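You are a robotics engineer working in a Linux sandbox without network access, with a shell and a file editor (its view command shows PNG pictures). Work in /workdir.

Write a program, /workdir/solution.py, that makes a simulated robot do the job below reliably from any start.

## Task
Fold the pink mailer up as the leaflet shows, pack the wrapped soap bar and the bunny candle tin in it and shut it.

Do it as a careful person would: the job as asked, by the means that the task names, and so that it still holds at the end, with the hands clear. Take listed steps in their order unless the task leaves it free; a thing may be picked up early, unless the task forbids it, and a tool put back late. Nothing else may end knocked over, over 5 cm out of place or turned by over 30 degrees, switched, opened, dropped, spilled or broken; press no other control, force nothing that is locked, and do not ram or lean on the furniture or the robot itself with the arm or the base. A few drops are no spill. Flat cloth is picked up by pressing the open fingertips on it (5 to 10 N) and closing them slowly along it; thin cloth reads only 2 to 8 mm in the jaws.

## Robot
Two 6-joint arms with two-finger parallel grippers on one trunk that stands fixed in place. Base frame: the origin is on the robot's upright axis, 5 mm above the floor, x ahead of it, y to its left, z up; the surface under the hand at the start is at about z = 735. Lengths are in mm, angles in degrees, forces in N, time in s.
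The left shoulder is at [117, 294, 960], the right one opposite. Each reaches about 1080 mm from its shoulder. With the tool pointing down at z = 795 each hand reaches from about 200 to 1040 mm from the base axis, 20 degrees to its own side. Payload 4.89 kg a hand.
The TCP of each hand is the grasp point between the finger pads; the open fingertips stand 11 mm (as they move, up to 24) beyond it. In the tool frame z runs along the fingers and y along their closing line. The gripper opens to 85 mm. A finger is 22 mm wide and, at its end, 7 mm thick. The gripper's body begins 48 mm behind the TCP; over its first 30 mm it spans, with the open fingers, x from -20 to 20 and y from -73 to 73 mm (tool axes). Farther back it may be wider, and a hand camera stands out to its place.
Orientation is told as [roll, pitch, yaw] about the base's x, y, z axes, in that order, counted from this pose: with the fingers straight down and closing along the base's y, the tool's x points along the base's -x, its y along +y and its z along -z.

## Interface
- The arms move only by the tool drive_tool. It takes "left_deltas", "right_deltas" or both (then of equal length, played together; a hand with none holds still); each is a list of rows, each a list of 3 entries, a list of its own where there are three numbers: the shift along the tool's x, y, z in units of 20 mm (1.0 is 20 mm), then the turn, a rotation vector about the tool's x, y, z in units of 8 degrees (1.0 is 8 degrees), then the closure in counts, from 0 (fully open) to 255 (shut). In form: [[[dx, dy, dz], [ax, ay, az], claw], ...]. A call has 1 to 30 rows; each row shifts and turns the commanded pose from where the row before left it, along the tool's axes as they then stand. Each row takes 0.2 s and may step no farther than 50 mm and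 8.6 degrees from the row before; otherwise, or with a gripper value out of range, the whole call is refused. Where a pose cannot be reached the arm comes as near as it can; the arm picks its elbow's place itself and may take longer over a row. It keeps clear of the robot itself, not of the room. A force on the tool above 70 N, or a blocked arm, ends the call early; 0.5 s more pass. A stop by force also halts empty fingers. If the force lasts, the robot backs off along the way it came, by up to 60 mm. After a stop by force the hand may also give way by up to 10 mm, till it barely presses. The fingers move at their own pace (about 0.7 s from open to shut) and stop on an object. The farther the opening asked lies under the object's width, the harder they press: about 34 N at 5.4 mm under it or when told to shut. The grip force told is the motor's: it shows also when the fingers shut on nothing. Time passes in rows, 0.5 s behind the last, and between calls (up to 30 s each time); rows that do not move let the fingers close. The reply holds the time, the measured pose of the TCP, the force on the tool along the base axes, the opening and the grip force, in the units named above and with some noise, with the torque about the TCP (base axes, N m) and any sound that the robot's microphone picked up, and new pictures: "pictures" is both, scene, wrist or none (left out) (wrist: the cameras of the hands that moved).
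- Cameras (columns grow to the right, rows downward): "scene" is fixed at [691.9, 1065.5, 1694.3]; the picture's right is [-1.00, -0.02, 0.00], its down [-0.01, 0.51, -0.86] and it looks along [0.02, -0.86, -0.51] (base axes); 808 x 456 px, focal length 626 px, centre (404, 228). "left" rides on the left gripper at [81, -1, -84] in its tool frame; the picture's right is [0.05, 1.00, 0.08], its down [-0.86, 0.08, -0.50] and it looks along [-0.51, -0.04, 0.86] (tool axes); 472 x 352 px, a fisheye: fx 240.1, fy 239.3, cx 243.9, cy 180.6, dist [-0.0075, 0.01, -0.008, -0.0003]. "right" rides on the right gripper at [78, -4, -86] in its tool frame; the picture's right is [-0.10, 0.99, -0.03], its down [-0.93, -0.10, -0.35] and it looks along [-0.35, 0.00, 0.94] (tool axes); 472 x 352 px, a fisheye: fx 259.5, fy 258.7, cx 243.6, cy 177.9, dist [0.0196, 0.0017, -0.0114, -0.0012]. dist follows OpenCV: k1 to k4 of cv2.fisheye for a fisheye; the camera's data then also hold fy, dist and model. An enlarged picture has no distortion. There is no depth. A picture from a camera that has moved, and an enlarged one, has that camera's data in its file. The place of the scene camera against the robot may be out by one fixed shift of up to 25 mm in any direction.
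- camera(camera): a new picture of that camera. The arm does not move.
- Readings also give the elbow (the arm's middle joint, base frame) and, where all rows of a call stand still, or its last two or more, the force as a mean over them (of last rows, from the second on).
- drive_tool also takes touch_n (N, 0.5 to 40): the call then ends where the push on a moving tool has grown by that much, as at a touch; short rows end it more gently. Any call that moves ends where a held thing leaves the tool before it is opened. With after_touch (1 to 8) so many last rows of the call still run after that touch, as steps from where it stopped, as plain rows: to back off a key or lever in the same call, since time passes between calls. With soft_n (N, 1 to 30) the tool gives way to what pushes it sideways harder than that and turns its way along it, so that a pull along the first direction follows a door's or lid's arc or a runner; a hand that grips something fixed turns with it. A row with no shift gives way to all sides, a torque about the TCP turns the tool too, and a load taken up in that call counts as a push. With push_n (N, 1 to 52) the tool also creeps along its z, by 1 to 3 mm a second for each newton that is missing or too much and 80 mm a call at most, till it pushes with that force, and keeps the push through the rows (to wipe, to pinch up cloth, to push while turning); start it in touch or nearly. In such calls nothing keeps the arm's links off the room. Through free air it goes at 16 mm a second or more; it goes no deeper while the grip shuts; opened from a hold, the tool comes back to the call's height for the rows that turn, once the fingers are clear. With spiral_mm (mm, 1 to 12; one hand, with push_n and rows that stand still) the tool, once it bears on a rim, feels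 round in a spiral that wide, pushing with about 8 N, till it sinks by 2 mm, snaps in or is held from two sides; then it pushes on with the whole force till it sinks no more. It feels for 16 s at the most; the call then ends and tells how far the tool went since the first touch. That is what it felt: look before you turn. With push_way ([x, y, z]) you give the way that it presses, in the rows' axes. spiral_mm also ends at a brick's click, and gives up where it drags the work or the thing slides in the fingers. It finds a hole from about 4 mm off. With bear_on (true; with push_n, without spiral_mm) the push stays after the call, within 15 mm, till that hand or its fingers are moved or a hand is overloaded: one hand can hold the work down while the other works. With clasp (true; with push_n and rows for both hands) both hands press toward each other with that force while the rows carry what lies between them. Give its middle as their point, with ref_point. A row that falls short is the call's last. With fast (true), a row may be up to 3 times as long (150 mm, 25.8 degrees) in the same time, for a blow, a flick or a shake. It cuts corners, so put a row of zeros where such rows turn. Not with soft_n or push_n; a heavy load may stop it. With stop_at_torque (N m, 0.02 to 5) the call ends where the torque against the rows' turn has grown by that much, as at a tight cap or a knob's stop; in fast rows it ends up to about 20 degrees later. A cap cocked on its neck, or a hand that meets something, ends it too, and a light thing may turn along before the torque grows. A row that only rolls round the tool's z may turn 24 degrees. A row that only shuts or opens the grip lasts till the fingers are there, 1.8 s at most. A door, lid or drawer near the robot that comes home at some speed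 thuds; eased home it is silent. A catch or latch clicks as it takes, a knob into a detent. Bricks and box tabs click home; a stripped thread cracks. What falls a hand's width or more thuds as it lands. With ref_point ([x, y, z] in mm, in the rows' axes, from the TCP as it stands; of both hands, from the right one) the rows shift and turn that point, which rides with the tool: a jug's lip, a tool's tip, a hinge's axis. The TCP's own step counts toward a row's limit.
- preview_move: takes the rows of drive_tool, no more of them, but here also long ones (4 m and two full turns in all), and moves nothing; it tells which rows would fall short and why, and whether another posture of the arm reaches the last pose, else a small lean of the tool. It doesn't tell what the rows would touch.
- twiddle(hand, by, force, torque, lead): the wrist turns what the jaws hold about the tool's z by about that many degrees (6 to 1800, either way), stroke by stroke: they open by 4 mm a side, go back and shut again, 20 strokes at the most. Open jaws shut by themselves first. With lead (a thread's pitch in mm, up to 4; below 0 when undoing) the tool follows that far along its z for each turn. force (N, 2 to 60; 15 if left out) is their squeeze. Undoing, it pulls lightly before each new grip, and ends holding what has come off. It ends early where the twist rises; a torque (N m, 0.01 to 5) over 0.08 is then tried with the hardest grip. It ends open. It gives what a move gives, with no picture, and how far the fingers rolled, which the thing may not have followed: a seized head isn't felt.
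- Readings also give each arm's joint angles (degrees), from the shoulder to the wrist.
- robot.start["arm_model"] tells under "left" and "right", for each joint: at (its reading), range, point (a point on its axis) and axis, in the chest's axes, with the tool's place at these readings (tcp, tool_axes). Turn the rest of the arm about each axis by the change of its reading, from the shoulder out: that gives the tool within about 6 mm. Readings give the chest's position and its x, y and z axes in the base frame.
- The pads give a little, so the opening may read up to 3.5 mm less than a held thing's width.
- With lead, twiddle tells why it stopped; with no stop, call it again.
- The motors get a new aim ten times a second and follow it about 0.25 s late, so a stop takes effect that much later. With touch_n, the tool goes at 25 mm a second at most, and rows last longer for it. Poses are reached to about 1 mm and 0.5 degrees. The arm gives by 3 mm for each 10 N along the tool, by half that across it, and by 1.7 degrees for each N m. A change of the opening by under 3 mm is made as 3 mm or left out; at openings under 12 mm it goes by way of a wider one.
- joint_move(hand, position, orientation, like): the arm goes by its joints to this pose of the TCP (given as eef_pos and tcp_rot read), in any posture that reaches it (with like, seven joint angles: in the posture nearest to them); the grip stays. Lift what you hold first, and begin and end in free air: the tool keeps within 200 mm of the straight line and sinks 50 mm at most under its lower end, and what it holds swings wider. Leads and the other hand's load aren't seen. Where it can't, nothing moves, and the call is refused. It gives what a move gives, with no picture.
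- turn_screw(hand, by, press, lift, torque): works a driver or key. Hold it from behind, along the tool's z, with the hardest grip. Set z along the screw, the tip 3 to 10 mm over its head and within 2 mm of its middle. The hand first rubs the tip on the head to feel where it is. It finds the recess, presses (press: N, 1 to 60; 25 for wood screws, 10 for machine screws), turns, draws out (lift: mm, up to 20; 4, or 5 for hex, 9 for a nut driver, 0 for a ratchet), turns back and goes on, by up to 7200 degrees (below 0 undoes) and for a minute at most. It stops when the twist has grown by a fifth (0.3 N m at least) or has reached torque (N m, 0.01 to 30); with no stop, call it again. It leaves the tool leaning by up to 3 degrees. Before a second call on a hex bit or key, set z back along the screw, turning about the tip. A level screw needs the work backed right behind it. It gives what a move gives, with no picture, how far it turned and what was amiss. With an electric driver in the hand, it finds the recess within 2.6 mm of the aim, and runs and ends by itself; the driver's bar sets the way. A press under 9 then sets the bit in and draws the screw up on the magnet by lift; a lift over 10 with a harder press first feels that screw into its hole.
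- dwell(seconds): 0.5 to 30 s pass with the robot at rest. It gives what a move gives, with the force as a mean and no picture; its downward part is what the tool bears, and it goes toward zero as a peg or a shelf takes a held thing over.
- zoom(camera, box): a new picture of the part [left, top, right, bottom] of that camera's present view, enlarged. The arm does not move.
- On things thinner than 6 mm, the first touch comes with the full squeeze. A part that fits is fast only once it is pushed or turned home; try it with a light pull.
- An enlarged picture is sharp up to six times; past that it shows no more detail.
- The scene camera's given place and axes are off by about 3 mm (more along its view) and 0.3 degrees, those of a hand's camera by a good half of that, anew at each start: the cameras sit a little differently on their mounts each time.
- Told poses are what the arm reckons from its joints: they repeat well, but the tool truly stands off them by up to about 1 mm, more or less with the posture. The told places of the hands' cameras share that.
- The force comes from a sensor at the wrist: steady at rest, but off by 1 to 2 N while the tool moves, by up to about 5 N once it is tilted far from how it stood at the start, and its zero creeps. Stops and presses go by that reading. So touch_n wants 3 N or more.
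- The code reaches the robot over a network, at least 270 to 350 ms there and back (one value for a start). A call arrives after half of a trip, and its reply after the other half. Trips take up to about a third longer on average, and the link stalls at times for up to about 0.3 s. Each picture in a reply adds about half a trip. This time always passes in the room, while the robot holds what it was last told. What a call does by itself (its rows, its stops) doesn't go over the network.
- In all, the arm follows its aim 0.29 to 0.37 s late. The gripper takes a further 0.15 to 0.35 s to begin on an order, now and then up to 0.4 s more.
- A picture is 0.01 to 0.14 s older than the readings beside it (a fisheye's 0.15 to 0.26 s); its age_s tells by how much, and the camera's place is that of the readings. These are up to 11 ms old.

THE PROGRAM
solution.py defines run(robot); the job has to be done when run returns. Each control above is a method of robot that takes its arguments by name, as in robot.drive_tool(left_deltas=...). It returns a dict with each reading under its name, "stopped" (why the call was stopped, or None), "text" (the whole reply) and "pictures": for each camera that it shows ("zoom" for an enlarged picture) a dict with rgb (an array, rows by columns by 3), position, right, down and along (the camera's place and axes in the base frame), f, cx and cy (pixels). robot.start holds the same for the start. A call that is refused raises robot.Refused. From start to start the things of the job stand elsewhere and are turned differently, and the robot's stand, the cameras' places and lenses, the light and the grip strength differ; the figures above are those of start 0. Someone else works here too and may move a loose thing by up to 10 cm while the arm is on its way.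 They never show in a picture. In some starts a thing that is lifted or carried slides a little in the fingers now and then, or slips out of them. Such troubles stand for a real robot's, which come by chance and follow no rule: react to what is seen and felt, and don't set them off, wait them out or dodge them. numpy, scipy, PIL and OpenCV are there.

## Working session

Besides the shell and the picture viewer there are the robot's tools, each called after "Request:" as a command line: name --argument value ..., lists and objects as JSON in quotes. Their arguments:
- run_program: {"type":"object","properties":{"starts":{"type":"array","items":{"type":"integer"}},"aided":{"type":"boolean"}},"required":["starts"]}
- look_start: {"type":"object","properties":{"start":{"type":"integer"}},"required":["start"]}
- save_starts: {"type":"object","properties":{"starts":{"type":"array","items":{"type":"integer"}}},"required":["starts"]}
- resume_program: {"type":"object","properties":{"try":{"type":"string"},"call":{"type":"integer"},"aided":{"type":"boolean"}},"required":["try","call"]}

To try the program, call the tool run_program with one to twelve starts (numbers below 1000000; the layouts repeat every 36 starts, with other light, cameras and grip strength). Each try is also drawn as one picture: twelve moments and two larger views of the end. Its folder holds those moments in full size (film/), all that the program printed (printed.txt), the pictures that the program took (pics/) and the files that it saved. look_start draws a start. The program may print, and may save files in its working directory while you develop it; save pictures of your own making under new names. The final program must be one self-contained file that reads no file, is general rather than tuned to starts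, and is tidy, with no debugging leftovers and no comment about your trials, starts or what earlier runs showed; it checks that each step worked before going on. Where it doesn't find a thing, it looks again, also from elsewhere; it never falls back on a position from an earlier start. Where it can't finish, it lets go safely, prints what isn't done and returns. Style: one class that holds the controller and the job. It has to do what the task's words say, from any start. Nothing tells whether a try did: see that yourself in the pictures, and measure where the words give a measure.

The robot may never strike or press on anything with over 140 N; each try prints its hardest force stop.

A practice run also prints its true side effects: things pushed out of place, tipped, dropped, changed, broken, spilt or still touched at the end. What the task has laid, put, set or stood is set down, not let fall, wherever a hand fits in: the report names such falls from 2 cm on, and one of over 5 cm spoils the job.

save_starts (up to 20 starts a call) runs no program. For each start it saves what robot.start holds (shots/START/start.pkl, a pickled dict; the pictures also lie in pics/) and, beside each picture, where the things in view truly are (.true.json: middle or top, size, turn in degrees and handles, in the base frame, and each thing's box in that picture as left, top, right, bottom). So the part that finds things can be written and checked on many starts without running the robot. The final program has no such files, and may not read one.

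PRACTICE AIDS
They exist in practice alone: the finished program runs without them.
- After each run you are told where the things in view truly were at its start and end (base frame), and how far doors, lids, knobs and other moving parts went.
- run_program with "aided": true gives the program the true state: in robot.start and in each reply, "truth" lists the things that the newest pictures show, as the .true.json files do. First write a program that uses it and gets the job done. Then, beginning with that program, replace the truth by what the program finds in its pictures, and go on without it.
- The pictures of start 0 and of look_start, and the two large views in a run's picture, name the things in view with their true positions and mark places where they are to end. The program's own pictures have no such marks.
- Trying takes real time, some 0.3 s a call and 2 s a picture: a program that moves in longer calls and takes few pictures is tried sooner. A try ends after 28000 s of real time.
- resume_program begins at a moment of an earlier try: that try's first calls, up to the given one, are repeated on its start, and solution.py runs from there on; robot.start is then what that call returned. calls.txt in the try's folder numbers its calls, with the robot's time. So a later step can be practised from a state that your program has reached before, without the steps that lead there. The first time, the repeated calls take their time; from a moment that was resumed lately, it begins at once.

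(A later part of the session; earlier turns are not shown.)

Request:
run_program --starts '[303,304,306,308,309,310,311,312,313,314]' --aided true

```text
start 303: the program ran to its end; ended at 760 s after 285 calls; force stops 0; side effects: none; picture: runs/059_start303/film.png
truly, at the start (base frame, mm): pink mailer middle [595.0, 21.0, 736.0], turned 49.0 degrees; wrapped soap bar middle [799.0, -287.0, 745.0], turned 10.0 degrees; pink mailer inside top [592.0, 23.0, 737.0], turned 49.0 degrees; bunny candle tin middle [625.0, 276.0, 743.0], turned 62.0 degrees; pink mailer left front ear middle [582.0, -118.0, 736.0], turned to -0.0 degrees (shut 90.0, open 0.0); pink mailer right lid wing middle [540.0, 208.0, 736.0], turned to 0.0 degrees (shut 90.0, open 0.0); striped carousel roof middle [557.0, 464.0, 760.0], turned -72.0 degrees; pink mailer front wall middle [657.0, -34.0, 736.0], turned to 0.0 degrees (shut 90.0, open 0.0); pink mailer right back ear middle [607.0, 159.0, 736.0], turned to 0.0 degrees (shut 90.0, open 0.0); pink mailer tuck flap middle [412.0, 180.0, 736.0], turned to -0.0 degrees (shut 90.0, open 0.0); pink mailer lid middle [471.0, 129.0, 736.0], turned to -0.0 degrees (shut 90.0, open 0.0); pink mailer left wall top middle [489.0, -100.0, 736.0], turned to -0.0 degrees (shut 90.0, open 0.0); pink mailer left outer wall middle [512.0, -73.0, 736.0], turned to -0.0 degrees (shut 90.0, open 0.0); pink mailer left inner wall middle [467.0, -125.0, 736.0], turned to -0.0 degrees (shut 90.0, open 0.0); flowered carousel column middle [494.0, 564.0, 786.0], turned -93.0 degrees; pink mailer right inner wall middle [722.0, 167.0, 736.0], turned to -0.0 degrees (shut 90.0, open 0.0)
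truly, at the end (base frame, mm): pink mailer left wall top middle [504.0, 141.0, 798.0], turned to 93.4 degrees (shut 90.0, open 0.0); pink mailer right wall top middle [487.0, -39.0, 798.0], turned to 92.1 degrees (shut 90.0, open 0.0); pink mailer left lid wing middle [504.0, 131.0, 773.0], turned to 93.2 degrees (shut 90.0, open 0.0); pink mailer right lid wing middle [490.0, -30.0, 773.0], turned to 93.3 degrees (shut 90.0, open 0.0); pink mailer left outer wall middle [504.0, 144.0, 767.0], turned to 89.6 degrees (shut 90.0, open 0.0); pink mailer right outer wall middle [487.0, -42.0, 767.0], turned to 89.6 degrees (shut 90.0, open 0.0); pink mailer left inner wall middle [503.0, 137.0, 768.0], turned to 85.9 degrees (shut 90.0, open 0.0); pink mailer right inner wall middle [488.0, -35.0, 768.0], turned to 87.3 degrees (shut 90.0, open 0.0); pink mailer lid middle [496.0, 51.0, 796.0], turned to 91.4 degrees (shut 90.0, open 0.0); pink mailer front wall middle [444.0, 56.0, 767.0], turned to 89.2 degrees (shut 90.0, open 0.0); pink mailer back wall middle [546.0, 46.0, 767.0], turned to 91.2 degrees (shut 90.0, open 0.0); striped carousel roof middle [557.0, 464.0, 760.0], turned -72.0 degrees; flowered carousel column middle [494.0, 564.0, 786.0], turned -93.0 degrees
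truly, parts that move: pink mailer left front ear turns from 90 (shut) to 0 (open) degrees: -0 at the start, -43.8 to 157.7 on the way, 89.4 at the end; pink mailer right lid wing turns from 90 (shut) to 0 (open) degrees: 0 at the start, 0 to 163.9 on the way, 93.3 at the end; pink mailer front wall turns from 90 (shut) to 0 (open) degrees: 0 at the start, 0 to 152.5 on the way, 89.2 at the end; pink mailer right back ear turns from 90 (shut) to 0 (open) degrees: 0 at the start, -47.3 to 158 on the way, 89.4 at the end; pink mailer tuck flap turns from 90 (shut) to 0 (open) degrees: -0 at the start, -0 to 119 on the way, 88.2 at the end; pink mailer lid turns from 90 (shut) to 0 (open) degrees: -0 at the start, -3.9 to 91.5 on the way, 91.4 at the end; pink mailer left wall top turns from 90 (shut) to 0 (open) degrees: -0 at the start, -0.8 to 95 on the way, 93.4 at the end; pink mailer left outer wall turns from 90 (shut) to 0 (open) degrees: -0 at the start, -0 to 90.5 on the way, 89.6 at the end
The mailer is packed and shut.

start 304: the program ran to its end; ended at 787 s after 285 calls; force stops 0; side effects: none; picture: runs/059_start304/film.png
truly, at the start (base frame, mm): pink mailer middle [671.0, 16.0, 744.0], turned 60.0 degrees; wrapped soap bar middle [844.0, -186.0, 752.0], turned -156.0 degrees; pink mailer inside top [667.0, 18.0, 746.0], turned 60.0 degrees; bunny candle tin middle [920.0, -95.0, 751.0], turned 105.0 degrees; pink mailer right lid wing middle [580.0, 189.0, 744.0], turned to 0.0 degrees (shut 90.0, open 0.0); pink mailer right back ear middle [656.0, 154.0, 744.0], turned to 0.0 degrees (shut 90.0, open 0.0); pink mailer back wall middle [599.0, 58.0, 744.0], turned to -0.0 degrees (shut 90.0, open 0.0); pink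 mailer lid middle [528.0, 98.0, 744.0], turned to -0.0 degrees (shut 90.0, open 0.0); pink mailer right outer wall middle [733.0, 125.0, 744.0], turned to -0.0 degrees (shut 90.0, open 0.0); pink mailer right wall top middle [750.0, 155.0, 744.0], turned to -0.0 degrees (shut 90.0, open 0.0); pink mailer right inner wall middle [767.0, 184.0, 744.0], turned to -0.0 degrees (shut 90.0, open 0.0); pink mailer tuck flap middle [461.0, 137.0, 744.0], turned to -0.0 degrees (shut 90.0, open 0.0); pink mailer left inner wall middle [574.0, -152.0, 744.0], turned to -0.0 degrees (shut 90.0, open 0.0); pink mailer right front ear middle [797.0, 73.0, 744.0], turned to -0.0 degrees (shut 90.0, open 0.0); pink mailer left front ear middle [685.0, -122.0, 744.0], turned to -0.0 degrees (shut 90.0, open 0.0); pink mailer left wall top middle [591.0, -123.0, 744.0], turned to -0.0 degrees (shut 90.0, open 0.0)
truly, at the end (base frame, mm): pink mailer right wall top middle [568.0, -48.0, 807.0], turned to 91.8 degrees (shut 90.0, open 0.0); pink mailer left wall top middle [565.0, 132.0, 807.0], turned to 93.0 degrees (shut 90.0, open 0.0); pink mailer right lid wing middle [569.0, -38.0, 782.0], turned to 94.9 degrees (shut 90.0, open 0.0); pink mailer left lid wing middle [567.0, 123.0, 782.0], turned to 92.1 degrees (shut 90.0, open 0.0); pink mailer right outer wall middle [568.0, -51.0, 776.0], turned to 89.6 degrees (shut 90.0, open 0.0); pink mailer right inner wall middle [568.0, -44.0, 776.0], turned to 87.5 degrees (shut 90.0, open 0.0); pink mailer left outer wall middle [565.0, 136.0, 776.0], turned to 89.6 degrees (shut 90.0, open 0.0); pink mailer left inner wall middle [565.0, 129.0, 776.0], turned to 86.4 degrees (shut 90.0, open 0.0); pink mailer lid middle [567.0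, 42.0, 805.0], turned to 91.4 degrees (shut 90.0, open 0.0); pink mailer front wall middle [515.0, 41.0, 775.0], turned to 89.2 degrees (shut 90.0, open 0.0); pink mailer tuck flap middle [518.0, 41.0, 774.0], turned to 88.1 degrees (shut 90.0, open 0.0); pink mailer back wall middle [617.0, 43.0, 776.0], turned to 91.2 degrees (shut 90.0, open 0.0); striped carousel roof middle [621.0, 469.0, 765.0], turned -63.0 degrees
truly, parts that move: pink mailer right lid wing turns from 90 (shut) to 0 (open) degrees: 0 at the start, 0 to 164.4 on the way, 94.9 at the end; pink mailer right back ear turns from 90 (shut) to 0 (open) degrees: 0 at the start, -45 to 156.8 on the way, 89.5 at the end; pink mailer back wall turns from 90 (shut) to 0 (open) degrees: -0 at the start, -0 to 152.3 on the way, 91.2 at the end; pink mailer lid turns from 90 (shut) to 0 (open) degrees: -0 at the start, -9.5 to 91.5 on the way, 91.4 at the end; pink mailer right outer wall turns from 90 (shut) to 0 (open) degrees: -0 at the start, -0 to 90.5 on the way, 89.6 at the end; pink mailer right wall top turns from 90 (shut) to 0 (open) degrees: -0 at the start, -0.7 to 94 on the way, 91.8 at the end; pink mailer right inner wall turns from 90 (shut) to 0 (open) degrees: -0 at the start, -0 to 140.8 on the way, 87.5 at the end; pink mailer tuck flap turns from 90 (shut) to 0 (open) degrees: -0 at the start, -0 to 117.6 on the way, 88.1 at the end
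The mailer is packed and shut.

start 306: the program ran to its end; ended at 769 s after 292 calls; force stops 0; side effects: none; picture: runs/059_start306/film.png
truly, at the start (base frame, mm): pink mailer middle [699.0, -204.0, 744.0], turned 120.0 degrees; wrapped soap bar middle [740.0, -633.0, 753.0], turned 106.0 degrees; pink mailer inside top [696.0, -206.0, 746.0], turned 120.0 degrees; bunny candle tin middle [890.0, -57.0, 751.0], turned -103.0 degrees; pink mailer tuck flap middle [489.0, -325.0, 744.0], turned to -0.0 degrees (shut 90.0, open 0.0); flowered carousel column middle [813.0, 355.0, 794.0], turned -128.0 degrees; pink mailer lid middle [557.0, -286.0, 744.0], turned to -0.0 degrees (shut 90.0, open 0.0); pink mailer left lid wing middle [609.0, -377.0, 744.0], turned to 0.0 degrees (shut 90.0, open 0.0); pink mailer right lid wing middle [505.0, -195.0, 744.0], turned to 0.0 degrees (shut 90.0, open 0.0); pink mailer back wall middle [627.0, -246.0, 744.0], turned to -0.0 degrees (shut 90.0, open 0.0); brown carousel bunny middle [931.0, 627.0, 766.0], turned -111.0 degrees
truly, at the end (base frame, mm): pink mailer right wall top middle [555.0, -258.0, 807.0], turned to 92.3 degrees (shut 90.0, open 0.0); pink mailer left wall top middle [562.0, -77.0, 807.0], turned to 92.9 degrees (shut 90.0, open 0.0); pink mailer right lid wing middle [557.0, -248.0, 782.0], turned to 93.6 degrees (shut 90.0, open 0.0); pink mailer left lid wing middle [563.0, -87.0, 782.0], turned to 92.7 degrees (shut 90.0, open 0.0); pink mailer right outer wall middle [555.0, -261.0, 776.0], turned to 89.6 degrees (shut 90.0, open 0.0); pink mailer left outer wall middle [562.0, -74.0, 776.0], turned to 89.6 degrees (shut 90.0, open 0.0); pink mailer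 right inner wall middle [555.0, -254.0, 776.0], turned to 87.0 degrees (shut 90.0, open 0.0); pink mailer left inner wall middle [562.0, -81.0, 776.0], turned to 86.4 degrees (shut 90.0, open 0.0); pink mailer lid middle [559.0, -168.0, 805.0], turned to 91.4 degrees (shut 90.0, open 0.0); pink mailer front wall middle [507.0, -165.0, 776.0], turned to 89.2 degrees (shut 90.0, open 0.0); pink mailer back wall middle [609.0, -170.0, 776.0], turned to 91.2 degrees (shut 90.0, open 0.0)
truly, parts that move: pink mailer tuck flap turns from 90 (shut) to 0 (open) degrees: -0 at the start, -0 to 116.8 on the way, 88.2 at the end; pink mailer lid turns from 90 (shut) to 0 (open) degrees: -0 at the start, -2.7 to 91.5 on the way, 91.4 at the end; pink mailer left lid wing turns from 90 (shut) to 0 (open) degrees: 0 at the start, -0.2 to 163 on the way, 92.7 at the end; pink mailer right lid wing turns from 90 (shut) to 0 (open) degrees: 0 at the start, 0 to 164.5 on the way, 93.6 at the end; pink mailer back wall turns from 90 (shut) to 0 (open) degrees: -0 at the start, -0 to 150 on the way, 91.2 at the end; pink mailer right back ear turns from 90 (shut) to 0 (open) degrees: 0 at the start, -33.9 to 156 on the way, 89.5 at the end; pink mailer front wall turns from 90 (shut) to 0 (open) degrees: 0 at the start, 0 to 149 on the way, 89.2 at the end; pink mailer left front ear turns from 90 (shut) to 0 (open) degrees: -0 at the start, -29 to 160.2 on the way, 89.4 at the end
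The mailer is packed and shut.

start 308: the program ran to its end; ended at 829 s after 308 calls; force stops 0; side effects: none; picture: runs/059_start308/film.png
truly, at the start (base frame, mm): pink mailer middle [762.0, -168.0, 738.0], turned 37.0 degrees; wrapped soap bar middle [827.0, 42.0, 747.0], turned -113.0 degrees; pink mailer inside top [759.0, -165.0, 740.0], turned 37.0 degrees; bunny candle tin middle [796.0, -508.0, 745.0], turned 170.0 degrees; pink mailer left inner wall middle [608.0, -286.0, 738.0], turned to -0.0 degrees (shut 90.0, open 0.0); striped carousel roof middle [757.0, 247.0, 759.0], turned -129.0 degrees; pink mailer left wall top middle [635.0, -265.0, 738.0], turned to -0.0 degrees (shut 90.0, open 0.0); flowered carousel column middle [690.0, 361.0, 792.0], turned -117.0 degrees; pink mailer left outer wall middle [662.0, -244.0, 738.0], turned to -0.0 degrees (shut 90.0, open 0.0); pink mailer left front ear middle [722.0, -301.0, 738.0], turned to -0.0 degrees (shut 90.0, open 0.0); pink mailer tuck flap middle [615.0, 25.0, 738.0], turned to -0.0 degrees (shut 90.0, open 0.0); pink mailer right lid wing middle [746.0, 26.0, 738.0], turned to 0.0 degrees (shut 90.0, open 0.0); pink mailer left back ear middle [623.0, -171.0, 738.0], turned to 0.0 degrees (shut 90.0, open 0.0); pink mailer lid middle [662.0, -37.0, 738.0], turned to -0.0 degrees (shut 90.0, open 0.0); pink mailer right back ear middle [802.0, -35.0, 738.0], turned to 0.0 degrees (shut 90.0, open 0.0); pink mailer front wall middle [812.0, -234.0, 738.0], turned to 0.0 degrees (shut 90.0, open 0.0)
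truly, at the end (base frame, mm): pink mailer right wall top middle [541.0, -232.0, 801.0], turned to 93.0 degrees (shut 90.0, open 0.0); pink mailer left wall top middle [559.0, -53.0, 801.0], turned to 92.8 degrees (shut 90.0, open 0.0); pink mailer right lid wing middle [544.0, -222.0, 776.0], turned to 95.8 degrees (shut 90.0, open 0.0); pink mailer left lid wing middle [560.0, -63.0, 776.0], turned to 94.2 degrees (shut 90.0, open 0.0); pink mailer right outer wall middle [541.0, -235.0, 770.0], turned to 89.6 degrees (shut 90.0, open 0.0); pink mailer left outer wall middle [559.0, -49.0, 770.0], turned to 89.6 degrees (shut 90.0, open 0.0); pink mailer right inner wall middle [541.0, -228.0, 770.0], turned to 86.3 degrees (shut 90.0, open 0.0); pink mailer left inner wall middle [559.0, -56.0, 770.0], turned to 86.6 degrees (shut 90.0, open 0.0); pink mailer lid middle [550.0, -142.0, 799.0], turned to 91.4 degrees (shut 90.0, open 0.0); pink mailer front wall middle [498.0, -137.0, 769.0], turned to 89.2 degrees (shut 90.0, open 0.0); pink mailer back wall middle [601.0, -148.0, 770.0], turned to 91.2 degrees (shut 90.0, open 0.0); striped carousel roof middle [757.0, 247.0, 759.0], turned -129.0 degrees
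truly, parts that move: pink mailer left inner wall turns from 90 (shut) to 0 (open) degrees: -0 at the start, -0 to 130.7 on the way, 86.6 at the end; pink mailer left wall top turns from 90 (shut) to 0 (open) degrees: -0 at the start, -0.7 to 94.1 on the way, 92.8 at the end; pink mailer left outer wall turns from 90 (shut) to 0 (open) degrees: -0 at the start, -0.1 to 90.5 on the way, 89.6 at the end; pink mailer left front ear turns from 90 (shut) to 0 (open) degrees: -0 at the start, -25 to 163.2 on the way, 89.4 at the end; pink mailer tuck flap turns from 90 (shut) to 0 (open) degrees: -0 at the start, -0 to 116.6 on the way, 88.2 at the end; pink mailer right lid wing turns from 90 (shut) to 0 (open) degrees: 0 at the start, 0 to 167.9 on the way, 95.8 at the end; pink mailer left back ear turns from 90 (shut) to 0 (open) degrees: 0 at the start, -26 to 155.3 on the way, 89.5 at the end; pink mailer lid turns from 90 (shut) to 0 (open) degrees: -0 at the start, -2.6 to 91.5 on the way, 91.4 at the end
Could not pack the soap: the load has slipped out of the jaws.
The mailer is packed and shut.

start 309: the program ran to its end; ended at 784 s after 291 calls; force stops 0; side effects: none; picture: runs/059_start309/film.png
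truly, at the start (base frame, mm): pink mailer middle [803.0, -181.0, 750.0], turned 26.0 degrees; wrapped soap bar middle [921.0, -378.0, 759.0], turned -93.0 degrees; pink mailer inside top [801.0, -177.0, 752.0], turned 26.0 degrees; bunny candle tin middle [913.0, 230.0, 757.0], turned 149.0 degrees; pink mailer tuck flap middle [698.0, 37.0, 750.0], turned to -0.0 degrees (shut 90.0, open 0.0); pink mailer left lid wing middle [637.0, -78.0, 750.0], turned to 0.0 degrees (shut 90.0, open 0.0); pink mailer lid middle [732.0, -33.0, 750.0], turned to -0.0 degrees (shut 90.0, open 0.0); pink mailer left inner wall middle [628.0, -265.0, 750.0], turned to -0.0 degrees (shut 90.0, open 0.0); pink mailer left wall top middle [658.0, -250.0, 750.0], turned to -0.0 degrees (shut 90.0, open 0.0); pink mailer left outer wall middle [690.0, -235.0, 750.0], turned to -0.0 degrees (shut 90.0, open 0.0); pink mailer left front ear middle [736.0, -303.0, 750.0], turned to -0.0 degrees (shut 90.0, open 0.0); pink mailer left back ear middle [666.0, -156.0, 750.0], turned to 0.0 degrees (shut 90.0, open 0.0); pink mailer right lid wing middle [826.0, 13.0, 750.0], turned to 0.0 degrees (shut 90.0, open 0.0); pink mailer back wall middle [767.0, -106.0, 750.0], turned to -0.0 degrees (shut 90.0, open 0.0); striped carousel roof middle [691.0, 386.0, 771.0], turned -65.0 degrees; pink mailer right back ear middle [869.0, -59.0, 750.0], turned to 0.0 degrees (shut 90.0, open 0.0)
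truly, at the end (base frame, mm): pink mailer right wall top middle [498.0, -89.0, 813.0], turned to 92.5 degrees (shut 90.0, open 0.0); pink mailer left wall top middle [514.0, 91.0, 813.0], turned to 93.4 degrees (shut 90.0, open 0.0); pink mailer right lid wing middle [500.0, -80.0, 788.0], turned to 92.4 degrees (shut 90.0, open 0.0); pink mailer left lid wing middle [515.0, 81.0, 788.0], turned to 94.0 degrees (shut 90.0, open 0.0); pink mailer right outer wall middle [498.0, -92.0, 782.0], turned to 89.6 degrees (shut 90.0, open 0.0); pink mailer left outer wall middle [515.0, 94.0, 782.0], turned to 89.6 degrees (shut 90.0, open 0.0); pink mailer right inner wall middle [498.0, -85.0, 783.0], turned to 86.9 degrees (shut 90.0, open 0.0); pink mailer left inner wall middle [514.0, 87.0, 782.0], turned to 86.0 degrees (shut 90.0, open 0.0); pink mailer lid middle [507.0, 1.0, 811.0], turned to 91.4 degrees (shut 90.0, open 0.0); pink mailer front wall middle [455.0, 6.0, 782.0], turned to 89.3 degrees (shut 90.0, open 0.0); pink mailer tuck flap middle [458.0, 5.0, 781.0], turned to 88.2 degrees (shut 90.0, open 0.0); pink mailer back wall middle [557.0, -4.0, 782.0], turned to 91.0 degrees (shut 90.0, open 0.0); striped carousel roof middle [691.0, 386.0, 771.0], turned -65.0 degrees
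truly, parts that move: pink mailer tuck flap turns from 90 (shut) to 0 (open) degrees: -0 at the start, -0 to 111.5 on the way, 88.2 at the end; pink mailer left lid wing turns from 90 (shut) to 0 (open) degrees: 0 at the start, 0 to 164.2 on the way, 94 at the end; pink mailer lid turns from 90 (shut) to 0 (open) degrees: -0 at the start, -2.5 to 91.5 on the way, 91.4 at the end; pink mailer left inner wall turns from 90 (shut) to 0 (open) degrees: -0 at the start, -0 to 129.4 on the way, 86 at the end; pink mailer left wall top turns from 90 (shut) to 0 (open) degrees: -0 at the start, -0.8 to 94.7 on the way, 93.4 at the end; pink mailer left outer wall turns from 90 (shut) to 0 (open) degrees: -0 at the start, -0.1 to 90.5 on the way, 89.6 at the end; pink mailer left front ear turns from 90 (shut) to 0 (open) degrees: -0 at the start, -14.5 to 162.9 on the way, 89.5 at the end; pink mailer left back ear turns from 90 (shut) to 0 (open) degrees: 0 at the start, -16.3 to 156.9 on the way, 89.5 at the end
The mailer is packed and shut.

start 310: the program ran to its end; ended at 853 s after 312 calls; force stops 0; side effects: none; picture: runs/059_start310/film.png
truly, at the start (base frame, mm): pink mailer middle [782.0, -11.0, 740.0], turned 36.0 degrees; wrapped soap bar middle [958.0, -259.0, 750.0], turned 111.0 degrees; pink mailer inside top [779.0, -8.0, 742.0], turned 36.0 degrees; bunny candle tin middle [837.0, 240.0, 748.0], turned 170.0 degrees; pink mailer tuck flap middle [640.0, 185.0, 740.0], turned to -0.0 degrees (shut 90.0, open 0.0); pink mailer lid middle [686.0, 122.0, 740.0], turned to -0.0 degrees (shut 90.0, open 0.0); pink mailer right lid wing middle [771.0, 184.0, 740.0], turned to 0.0 degrees (shut 90.0, open 0.0); pink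 mailer left lid wing middle [600.0, 61.0, 740.0], turned to 0.0 degrees (shut 90.0, open 0.0); pink mailer left inner wall middle [624.0, -124.0, 740.0], turned to -0.0 degrees (shut 90.0, open 0.0); pink mailer back wall middle [733.0, 56.0, 740.0], turned to -0.0 degrees (shut 90.0, open 0.0); pink mailer right back ear middle [825.0, 121.0, 740.0], turned to 0.0 degrees (shut 90.0, open 0.0); pink mailer left wall top middle [652.0, -105.0, 740.0], turned to -0.0 degrees (shut 90.0, open 0.0); striped carousel roof middle [690.0, 516.0, 762.0], turned -103.0 degrees; pink mailer left back ear middle [643.0, -11.0, 740.0], turned to 0.0 degrees (shut 90.0, open 0.0); pink mailer left outer wall middle [680.0, -84.0, 740.0], turned to -0.0 degrees (shut 90.0, open 0.0); pink mailer left front ear middle [738.0, -143.0, 740.0], turned to -0.0 degrees (shut 90.0, open 0.0)
truly, at the end (base frame, mm): pink mailer middle [581.0, 119.0, 740.0], turned -87.0 degrees; pink mailer right wall top middle [585.0, 29.0, 803.0], turned to 91.8 degrees (shut 90.0, open 0.0); pink mailer left wall top middle [576.0, 209.0, 803.0], turned to 93.5 degrees (shut 90.0, open 0.0); pink mailer right lid wing middle [586.0, 39.0, 778.0], turned to 95.0 degrees (shut 90.0, open 0.0); pink mailer left lid wing middle [578.0, 199.0, 778.0], turned to 94.2 degrees (shut 90.0, open 0.0); pink mailer right outer wall middle [585.0, 26.0, 772.0], turned to 89.6 degrees (shut 90.0, open 0.0); pink mailer left outer wall middle [576.0, 212.0, 772.0], turned to 89.6 degrees (shut 90.0, open 0.0); pink mailer right inner wall middle [585.0, 33.0, 772.0], turned to 87.5 degrees (shut 90.0, open 0.0); pink mailer left inner wall middle [577.0, 205.0, 772.0], turned to 85.8 degrees (shut 90.0, open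 0.0); pink mailer lid middle [581.0, 119.0, 801.0], turned to 91.4 degrees (shut 90.0, open 0.0); pink mailer front wall middle [529.0, 117.0, 771.0], turned to 89.2 degrees (shut 90.0, open 0.0); pink mailer back wall middle [632.0, 122.0, 772.0], turned to 91.2 degrees (shut 90.0, open 0.0); striped carousel roof middle [690.0, 516.0, 762.0], turned -103.0 degrees; flowered carousel column middle [609.0, 637.0, 798.0], turned -45.0 degrees
truly, parts that move: pink mailer tuck flap turns from 90 (shut) to 0 (open) degrees: -0 at the start, -0 to 116.4 on the way, 88.2 at the end; pink mailer lid turns from 90 (shut) to 0 (open) degrees: -0 at the start, -2.5 to 91.5 on the way, 91.4 at the end; pink mailer right lid wing turns from 90 (shut) to 0 (open) degrees: 0 at the start, 0 to 165.2 on the way, 95 at the end; pink mailer left lid wing turns from 90 (shut) to 0 (open) degrees: 0 at the start, -0.6 to 163.6 on the way, 94.2 at the end; pink mailer left inner wall turns from 90 (shut) to 0 (open) degrees: -0 at the start, -0 to 129.3 on the way, 85.8 at the end; pink mailer back wall turns from 90 (shut) to 0 (open) degrees: -0 at the start, -0 to 147.6 on the way, 91.2 at the end; pink mailer right back ear turns from 90 (shut) to 0 (open) degrees: 0 at the start, -24.3 to 157.5 on the way, 89.5 at the end; pink mailer left wall top turns from 90 (shut) to 0 (open) degrees: -0 at the start, -0.7 to 94.9 on the way, 93.5 at the end
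Could not pack the tin: the tin is not in the jaws.
The mailer is packed and shut.

start 311: the program ran to its end; ended at 832 s after 320 calls; force stops 0; side effects: none; picture: runs/059_start311/film.png
truly, at the start (base frame, mm): pink mailer middle [769.0, -299.0, 738.0], turned 108.0 degrees; wrapped soap bar middle [731.0, -16.0, 747.0], turned 140.0 degrees; pink mailer inside top [765.0, -300.0, 739.0], turned 108.0 degrees; bunny candle tin middle [698.0, -532.0, 745.0], turned -82.0 degrees; pink mailer left lid wing middle [646.0, -450.0, 738.0], turned to 0.0 degrees (shut 90.0, open 0.0); pink mailer tuck flap middle [539.0, -375.0, 738.0], turned to -0.0 degrees (shut 90.0, open 0.0); pink mailer left back ear middle [727.0, -431.0, 738.0], turned to 0.0 degrees (shut 90.0, open 0.0); pink mailer lid middle [613.0, -350.0, 738.0], turned to -0.0 degrees (shut 90.0, open 0.0); pink mailer back wall middle [690.0, -325.0, 738.0], turned to -0.0 degrees (shut 90.0, open 0.0); pink mailer left outer wall middle [808.0, -417.0, 738.0], turned to -0.0 degrees (shut 90.0, open 0.0); pink mailer left wall top middle [819.0, -450.0, 738.0], turned to -0.0 degrees (shut 90.0, open 0.0); pink mailer right inner wall middle [708.0, -115.0, 738.0], turned to -0.0 degrees (shut 90.0, open 0.0); pink mailer left inner wall middle [830.0, -482.0, 738.0], turned to -0.0 degrees (shut 90.0, open 0.0); pink mailer right lid wing middle [580.0, -251.0, 738.0], turned to 0.0 degrees (shut 90.0, open 0.0); pink mailer right wall top middle [718.0, -147.0, 738.0], turned to -0.0 degrees (shut 90.0, open 0.0); pink mailer right back ear middle [656.0, -217.0, 738.0], turned to 0.0 degrees (shut 90.0, open 0.0)
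truly, at the end (base frame, mm): pink mailer right wall top middle [514.0, -228.0, 800.0], turned to 93.0 degrees (shut 90.0, open 0.0); pink mailer left wall top middle [539.0, -49.0, 800.0], turned to 93.8 degrees (shut 90.0, open 0.0); pink mailer right lid wing middle [517.0, -219.0, 775.0], turned to 92.4 degrees (shut 90.0, open 0.0); pink mailer left lid wing middle [540.0, -59.0, 775.0], turned to 93.8 degrees (shut 90.0, open 0.0); pink mailer right outer wall middle [514.0, -231.0, 769.0], turned to 89.6 degrees (shut 90.0, open 0.0); pink mailer left outer wall middle [540.0, -46.0, 769.0], turned to 89.6 degrees (shut 90.0, open 0.0); pink mailer right inner wall middle [515.0, -224.0, 770.0], turned to 86.3 degrees (shut 90.0, open 0.0); pink mailer left inner wall middle [539.0, -53.0, 769.0], turned to 85.5 degrees (shut 90.0, open 0.0); pink mailer lid middle [527.0, -138.0, 798.0], turned to 91.4 degrees (shut 90.0, open 0.0); pink mailer front wall middle [475.0, -131.0, 769.0], turned to 89.2 degrees (shut 90.0, open 0.0); pink mailer back wall middle [577.0, -145.0, 769.0], turned to 91.2 degrees (shut 90.0, open 0.0); striped carousel roof middle [727.0, 290.0, 760.0], turned -43.0 degrees
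truly, parts that move: pink mailer left lid wing turns from 90 (shut) to 0 (open) degrees: 0 at the start, -0.8 to 163.1 on the way, 93.8 at the end; pink mailer tuck flap turns from 90 (shut) to 0 (open) degrees: -0 at the start, -0 to 115 on the way, 88.1 at the end; pink mailer left back ear turns from 90 (shut) to 0 (open) degrees: 0 at the start, -47.7 to 157.2 on the way, 89.5 at the end; pink mailer lid turns from 90 (shut) to 0 (open) degrees: -0 at the start, -11 to 91.5 on the way, 91.4 at the end; pink mailer back wall turns from 90 (shut) to 0 (open) degrees: -0 at the start, -0 to 153.1 on the way, 91.2 at the end; pink mailer left outer wall turns from 90 (shut) to 0 (open) degrees: -0 at the start, -0.1 to 90.5 on the way, 89.6 at the end; pink mailer left wall top turns from 90 (shut) to 0 (open) degrees: -0 at the start, -0.8 to 94.8 on the way, 93.8 at the end; pink mailer right inner wall turns from 90 (shut) to 0 (open) degrees: -0 at the start, -0 to 132.7 on the way, 86.3 at the end
Could not pack the soap: the load has slipped out of the jaws.
The mailer is packed and shut.

start 312: the program ran to its end; ended at 808 s after 296 calls; force stops 0; side effects: none; picture: runs/059_start312/film.png
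truly, at the start (base frame, mm): pink mailer middle [767.0, -218.0, 750.0], turned 64.0 degrees; wrapped soap bar middle [892.0, 27.0, 759.0], turned 173.0 degrees; pink mailer inside top [763.0, -216.0, 752.0], turned 64.0 degrees; bunny candle tin middle [874.0, -503.0, 758.0], turned -32.0 degrees; pink mailer right lid wing middle [665.0, -52.0, 750.0], turned to 0.0 degrees (shut 90.0, open 0.0); pink mailer tuck flap middle [549.0, -113.0, 750.0], turned to -0.0 degrees (shut 90.0, open 0.0); pink mailer left lid wing middle [573.0, -241.0, 750.0], turned to 0.0 degrees (shut 90.0, open 0.0); pink mailer right back ear middle [743.0, -81.0, 750.0], turned to 0.0 degrees (shut 90.0, open 0.0); pink mailer lid middle [619.0, -146.0, 750.0], turned to -0.0 degrees (shut 90.0, open 0.0); pink mailer left back ear middle [645.0, -284.0, 750.0], turned to 0.0 degrees (shut 90.0, open 0.0); pink mailer left inner wall middle [683.0, -392.0, 750.0], turned to -0.0 degrees (shut 90.0, open 0.0); pink mailer left wall top middle [698.0, -362.0, 750.0], turned to -0.0 degrees (shut 90.0, open 0.0); pink mailer back wall middle [692.0, -182.0, 750.0], turned to -0.0 degrees (shut 90.0, open 0.0); pink mailer right inner wall middle [851.0, -43.0, 750.0], turned to -0.0 degrees (shut 90.0, open 0.0); pink mailer right wall top middle [837.0, -74.0, 750.0], turned to -0.0 degrees (shut 90.0, open 0.0); pink mailer left outer wall middle [713.0, -330.0, 750.0], turned to -0.0 degrees (shut 90.0, open 0.0)
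truly, at the end (base frame, mm): pink mailer right wall top middle [556.0, -205.0, 813.0], turned to 93.2 degrees (shut 90.0, open 0.0); pink mailer left wall top middle [571.0, -26.0, 813.0], turned to 92.7 degrees (shut 90.0, open 0.0); pink mailer right lid wing middle [558.0, -196.0, 788.0], turned to 92.8 degrees (shut 90.0, open 0.0); pink mailer left lid wing middle [571.0, -36.0, 788.0], turned to 94.0 degrees (shut 90.0, open 0.0); pink mailer right outer wall middle [556.0, -209.0, 782.0], turned to 89.6 degrees (shut 90.0, open 0.0); pink mailer left outer wall middle [571.0, -22.0, 782.0], turned to 89.6 degrees (shut 90.0, open 0.0); pink mailer right inner wall middle [556.0, -202.0, 782.0], turned to 86.1 degrees (shut 90.0, open 0.0); pink mailer left inner wall middle [570.0, -29.0, 782.0], turned to 86.6 degrees (shut 90.0, open 0.0); pink mailer lid middle [564.0, -116.0, 811.0], turned to 91.4 degrees (shut 90.0, open 0.0); pink mailer front wall middle [512.0, -111.0, 782.0], turned to 89.2 degrees (shut 90.0, open 0.0); pink mailer back wall middle [614.0, -120.0, 782.0], turned to 91.1 degrees (shut 90.0, open 0.0)
truly, parts that move: pink mailer right lid wing turns from 90 (shut) to 0 (open) degrees: 0 at the start, 0 to 163 on the way, 92.8 at the end; pink mailer tuck flap turns from 90 (shut) to 0 (open) degrees: -0 at the start, -0 to 116.1 on the way, 88.1 at the end; pink mailer left lid wing turns from 90 (shut) to 0 (open) degrees: 0 at the start, -0.1 to 162.6 on the way, 94 at the end; pink mailer right back ear turns from 90 (shut) to 0 (open) degrees: 0 at the start, -26.7 to 154.9 on the way, 89.5 at the end; pink mailer lid turns from 90 (shut) to 0 (open) degrees: -0 at the start, -2.5 to 91.5 on the way, 91.4 at the end; pink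 mailer left back ear turns from 90 (shut) to 0 (open) degrees: 0 at the start, -26.7 to 156.4 on the way, 89.5 at the end; pink mailer left inner wall turns from 90 (shut) to 0 (open) degrees: -0 at the start, -0 to 139.5 on the way, 86.6 at the end; pink mailer left wall top turns from 90 (shut) to 0 (open) degrees: -0 at the start, -0.7 to 94.1 on the way, 92.7 at the end
The mailer is packed and shut.

start 313: the program ran to its end; ended at 868 s after 333 calls; force stops 0; side effects: none; picture: runs/059_start313/film.png
truly, at the start (base frame, mm): pink mailer middle [727.0, 15.0, 746.0], turned -88.0 degrees; wrapped soap bar middle [894.0, -317.0, 754.0], turned 80.0 degrees; pink mailer inside top [731.0, 15.0, 747.0], turned -88.0 degrees; bunny candle tin middle [934.0, 290.0, 754.0], turned -136.0 degrees; pink mailer right inner wall middle [733.0, -178.0, 746.0], turned to -0.0 degrees (shut 90.0, open 0.0); pink mailer right wall top middle [732.0, -145.0, 746.0], turned to -0.0 degrees (shut 90.0, open 0.0); flowered carousel column middle [604.0, 628.0, 797.0], turned -51.0 degrees; pink mailer right outer wall middle [731.0, -110.0, 746.0], turned to -0.0 degrees (shut 90.0, open 0.0); pink mailer right front ear middle [649.0, -100.0, 746.0], turned to -0.0 degrees (shut 90.0, open 0.0); pink mailer right back ear middle [812.0, -95.0, 746.0], turned to 0.0 degrees (shut 90.0, open 0.0); pink mailer right lid wing middle [895.0, -85.0, 746.0], turned to 0.0 degrees (shut 90.0, open 0.0); pink mailer front wall middle [645.0, 13.0, 746.0], turned to 0.0 degrees (shut 90.0, open 0.0); striped carousel roof middle [694.0, 520.0, 767.0], turned -116.0 degrees; pink mailer back wall middle [810.0, 18.0, 746.0], turned to -0.0 degrees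 (shut 90.0, open 0.0)
truly, at the end (base frame, mm): pink mailer right wall top middle [559.0, -20.0, 809.0], turned to 91.8 degrees (shut 90.0, open 0.0); pink mailer left wall top middle [537.0, 159.0, 809.0], turned to 93.8 degrees (shut 90.0, open 0.0); pink mailer right lid wing middle [559.0, -10.0, 784.0], turned to 94.6 degrees (shut 90.0, open 0.0); pink mailer left lid wing middle [540.0, 149.0, 784.0], turned to 94.5 degrees (shut 90.0, open 0.0); pink mailer right outer wall middle [559.0, -24.0, 778.0], turned to 89.6 degrees (shut 90.0, open 0.0); pink mailer right inner wall middle [558.0, -16.0, 778.0], turned to 87.5 degrees (shut 90.0, open 0.0); pink mailer left outer wall middle [537.0, 162.0, 778.0], turned to 89.6 degrees (shut 90.0, open 0.0); pink mailer left inner wall middle [538.0, 155.0, 778.0], turned to 85.5 degrees (shut 90.0, open 0.0); pink mailer lid middle [548.0, 69.0, 806.0], turned to 91.4 degrees (shut 90.0, open 0.0); pink mailer front wall middle [496.0, 63.0, 777.0], turned to 89.2 degrees (shut 90.0, open 0.0); pink mailer back wall middle [598.0, 75.0, 777.0], turned to 91.2 degrees (shut 90.0, open 0.0); striped carousel roof middle [694.0, 520.0, 767.0], turned -116.0 degrees
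truly, parts that move: pink mailer right inner wall turns from 90 (shut) to 0 (open) degrees: -0 at the start, -0 to 130.4 on the way, 87.5 at the end; pink mailer right wall top turns from 90 (shut) to 0 (open) degrees: -0 at the start, -0.8 to 94.7 on the way, 91.8 at the end; pink mailer right outer wall turns from 90 (shut) to 0 (open) degrees: -0 at the start, -0.2 to 90.5 on the way, 89.6 at the end; pink mailer right front ear turns from 90 (shut) to 0 (open) degrees: -0 at the start, -30.7 to 160.5 on the way, 89.4 at the end; pink mailer right back ear turns from 90 (shut) to 0 (open) degrees: 0 at the start, -36.2 to 156 on the way, 89.5 at the end; pink mailer right lid wing turns from 90 (shut) to 0 (open) degrees: 0 at the start, 0 to 164.7 on the way, 94.6 at the end; pink mailer front wall turns from 90 (shut) to 0 (open) degrees: 0 at the start, 0 to 149.4 on the way, 89.2 at the end; pink mailer back wall turns from 90 (shut) to 0 (open) degrees: -0 at the start, -0 to 150.6 on the way, 91.2 at the end
Could not pack the soap: the soap is not in the jaws.
Could not pack the soap: the load has slipped out of the jaws.
The mailer is packed and shut.

start 314: the program ran to its end; ended at 837 s after 309 calls; force stops 0; side effects: none; picture: runs/059_start314/film.png
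truly, at the start (base frame, mm): pink mailer middle [681.0, -260.0, 751.0], turned 52.0 degrees; wrapped soap bar middle [807.0, -453.0, 759.0], turned -44.0 degrees; pink mailer inside top [678.0, -258.0, 752.0], turned 52.0 degrees; bunny candle tin middle [665.0, 42.0, 758.0], turned -8.0 degrees; pink mailer left lid wing middle [487.0, -243.0, 751.0], turned to 0.0 degrees (shut 90.0, open 0.0); pink mailer left back ear middle [548.0, -300.0, 751.0], turned to 0.0 degrees (shut 90.0, open 0.0); pink mailer left inner wall middle [563.0, -414.0, 751.0], turned to -0.0 degrees (shut 90.0, open 0.0); pink mailer left wall top middle [584.0, -387.0, 751.0], turned to -0.0 degrees (shut 90.0, open 0.0); pink mailer left outer wall middle [605.0, -359.0, 751.0], turned to -0.0 degrees (shut 90.0, open 0.0); pink mailer right lid wing middle [615.0, -77.0, 751.0], turned to 0.0 degrees (shut 90.0, open 0.0); pink mailer tuck flap middle [489.0, -112.0, 751.0], turned to -0.0 degrees (shut 90.0, open 0.0); pink mailer lid middle [551.0, -160.0, 751.0], turned to -0.0 degrees (shut 90.0, open 0.0); pink mailer back wall middle [615.0, -209.0, 751.0], turned to -0.0 degrees (shut 90.0, open 0.0); pink mailer right back ear middle [685.0, -121.0, 751.0], turned to 0.0 degrees (shut 90.0, open 0.0); pink mailer left front ear middle [677.0, -399.0, 751.0], turned to -0.0 degrees (shut 90.0, open 0.0); pink mailer right inner wall middle [799.0, -106.0, 751.0], turned to -0.0 degrees (shut 90.0, open 0.0)
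truly, at the end (base frame, mm): pink mailer right wall top middle [528.0, -118.0, 814.0], turned to 92.8 degrees (shut 90.0, open 0.0); pink mailer left wall top middle [545.0, 61.0, 814.0], turned to 93.4 degrees (shut 90.0, open 0.0); pink mailer right lid wing middle [531.0, -109.0, 789.0], turned to 93.9 degrees (shut 90.0, open 0.0); pink mailer left lid wing middle [545.0, 51.0, 789.0], turned to 95.0 degrees (shut 90.0, open 0.0); pink mailer right outer wall middle [528.0, -122.0, 783.0], turned to 89.6 degrees (shut 90.0, open 0.0); pink mailer left outer wall middle [545.0, 65.0, 783.0], turned to 89.6 degrees (shut 90.0, open 0.0); pink mailer right inner wall middle [529.0, -114.0, 783.0], turned to 86.5 degrees (shut 90.0, open 0.0); pink mailer left inner wall middle [545.0, 58.0, 783.0], turned to 85.9 degrees (shut 90.0, open 0.0); pink mailer lid middle [537.0, -28.0, 812.0], turned to 91.4 degrees (shut 90.0, open 0.0); pink mailer front wall middle [485.0, -24.0, 782.0], turned to 89.2 degrees (shut 90.0, open 0.0); pink mailer back wall middle [587.0, -33.0, 783.0], turned to 91.2 degrees (shut 90.0, open 0.0); striped carousel roof middle [767.0, 367.0, 775.0], turned -96.0 degrees; flowered carousel column middle [696.0, 458.0, 802.0], turned -114.0 degrees
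truly, parts that move: pink mailer left lid wing turns from 90 (shut) to 0 (open) degrees: 0 at the start, -0.1 to 164.4 on the way, 95 at the end; pink mailer left back ear turns from 90 (shut) to 0 (open) degrees: 0 at the start, -41.8 to 156.6 on the way, 89.5 at the end; pink mailer left inner wall turns from 90 (shut) to 0 (open) degrees: -0 at the start, -0 to 130.5 on the way, 85.9 at the end; pink mailer left wall top turns from 90 (shut) to 0 (open) degrees: -0 at the start, -0.8 to 94.6 on the way, 93.4 at the end; pink mailer left outer wall turns from 90 (shut) to 0 (open) degrees: -0 at the start, -0.1 to 90.5 on the way, 89.6 at the end; pink mailer right lid wing turns from 90 (shut) to 0 (open) degrees: 0 at the start, 0 to 163.1 on the way, 93.9 at the end; pink mailer tuck flap turns from 90 (shut) to 0 (open) degrees: -0 at the start, -0 to 116.9 on the way, 88.2 at the end; pink mailer lid turns from 90 (shut) to 0 (open) degrees: -0 at the start, -2.7 to 91.5 on the way, 91.4 at the end
Could not pack the soap: the load has slipped out of the jaws.
The mailer is packed and shut.
```

```bash
cd /workdir && for s in 308 311 313 314; do ./L $s 10 | grep -B4 "has slipped" | cut -c1-150; done; for d in runs/059*; do echo ${d##*_} $(grep -o 'W@[^t]*t[0-9]*' $d/log.txt | tail -1) $(grep -o 'B@[^t]*t[0-9]*' $d/log.txt | tail -1) $(grep -oE 'ROOM-?[0-9]+|GAP-?[0-9]+' $d/log.txt | tr '\n' ' '); done
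```

```text
 plan soap [879.4 106.9 736.7 -123.9] room23 g-1 [-123.9 -14.5 -21.6] [-215. -19. 64.]
 plan soap [879.9 107.5 736.7 56.2] room23 g-1 [-123.8 -14.5 -21.6] [-215. -19. 64.]
 ! 211 stopped in row 6 (left hand): the held thing left the tool; the comman
#211 convey:1429 l e[0 0 0] F[0 -2 -1] o36 W@[-272.9 287.9 10.3] y-34.1 t0 
FAIL 10 RuntimeError('the load has slipped out of the jaws')
 plan soap [795.2 67.9 736.3 -67.8] room25 g-1 [112.2 -8.3 20.4] [-215. -17.7 63.9]
 plan soap [796.2 65.9 736.3 112.3] room25 g-1 [112.3 -9.9 24.1] [-215. -19. 64.]
 ! 218 stopped in row 13 (left hand): the held thing left the tool; the comma
#218 convey:1429 l e[0 0 0] F[-2 0 1] o36 W@[-226.9 122.6 10.7] y-121.2 t0 
FAIL 10 RuntimeError('the load has slipped out of the jaws')
 plan soap [912.1 -294.4 744.4 76.3] room0 g1 [76.3 5.2 21.4] [215. -17.7 63.9]
#233 grip:694 r e[-2 -1 -1] F[1 0 2] o48 W@[393.9 317.5 9.6] y162.1 t0 
 ! 234 stopped in row 30 (right hand): the held thing left the tool; the comm
#234 convey:1429 r e[0 0 0] F[0 0 1] o36 W@[230.1 20.3 9.6] y-99.9 t0 
FAIL 10 RuntimeError('the load has slipped out of the jaws')
 plan soap [810.6 -458.1 744. 134.8] room21 g1 [134.8 -18.3 18.4] [215. -19. 64.]
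 plan soap [807.1 -453.7 750. 136.2] room23 g1 [136.2 -18.8 18. ] [215. -19. 64.]
 ! 210 stopped in row 18 (right hand): the held thing left the tool; the comm
#210 convey:1429 r e[0 0 0] F[2 -4 0] o36 W@[253.9 53.4 9. ] y81.8 t0 
FAIL 10 RuntimeError('the load has slipped out of the jaws')
start303 W@[-35.9 1.7 14.3] y89.6 t0 B@[35.1 1. 12.3] y-177.1 t0 ROOM-3
start304 W@[-38.5 2.2 12.1] y-91.9 t0 B@[35.5 1. 11.1] y-164.9 t0
start306 W@[-34.6 1.6 12.9] y-90.2 t0 B@[35.6 4.4 10.9] y-12.0 t0
start308 W@[36.6 2. 13.3] y-89.7 t0 B@[-33.5 -0.5 11.3] y-66.7 t0
start309 W@[-36.4 3.5 13.2] y89.5 t0 B@[36. 2.5 11.2] y-91.5 t0
start310 W@[-36.3 -6.7 14.3] y-89.8 t0 B@[33.8 -2.8 12.3] y-130.8 t0 ROOM-4
start311 W@[37.3 1.3 13.7] y-89.2 t0 B@[-34.6 2.6 11.7] y37.8 t0
start312 W@[36.2 3.3 13.8] y-89.3 t0 B@[-34.6 2.7 12.8] y87.3 t0 ROOM-9
start313 W@[-37.5 -11.2 12.6] y-89.3 t0 B@[35.1 -8.9 12.6] y-44.3 t0 ROOM-2
start314 W@[-38.5 -0.3 13. ] y90.1 t0 B@[34.3 2.3 11. ] y138.8 t0 ROOM-9
```

```bash
cd /workdir && ./mk final && cp solution.py final_v1.py && grep -nE "open\(|pickle|truth" solution.py; wc solution.py
```

```text
 1578  9998 79963 solution.py
```

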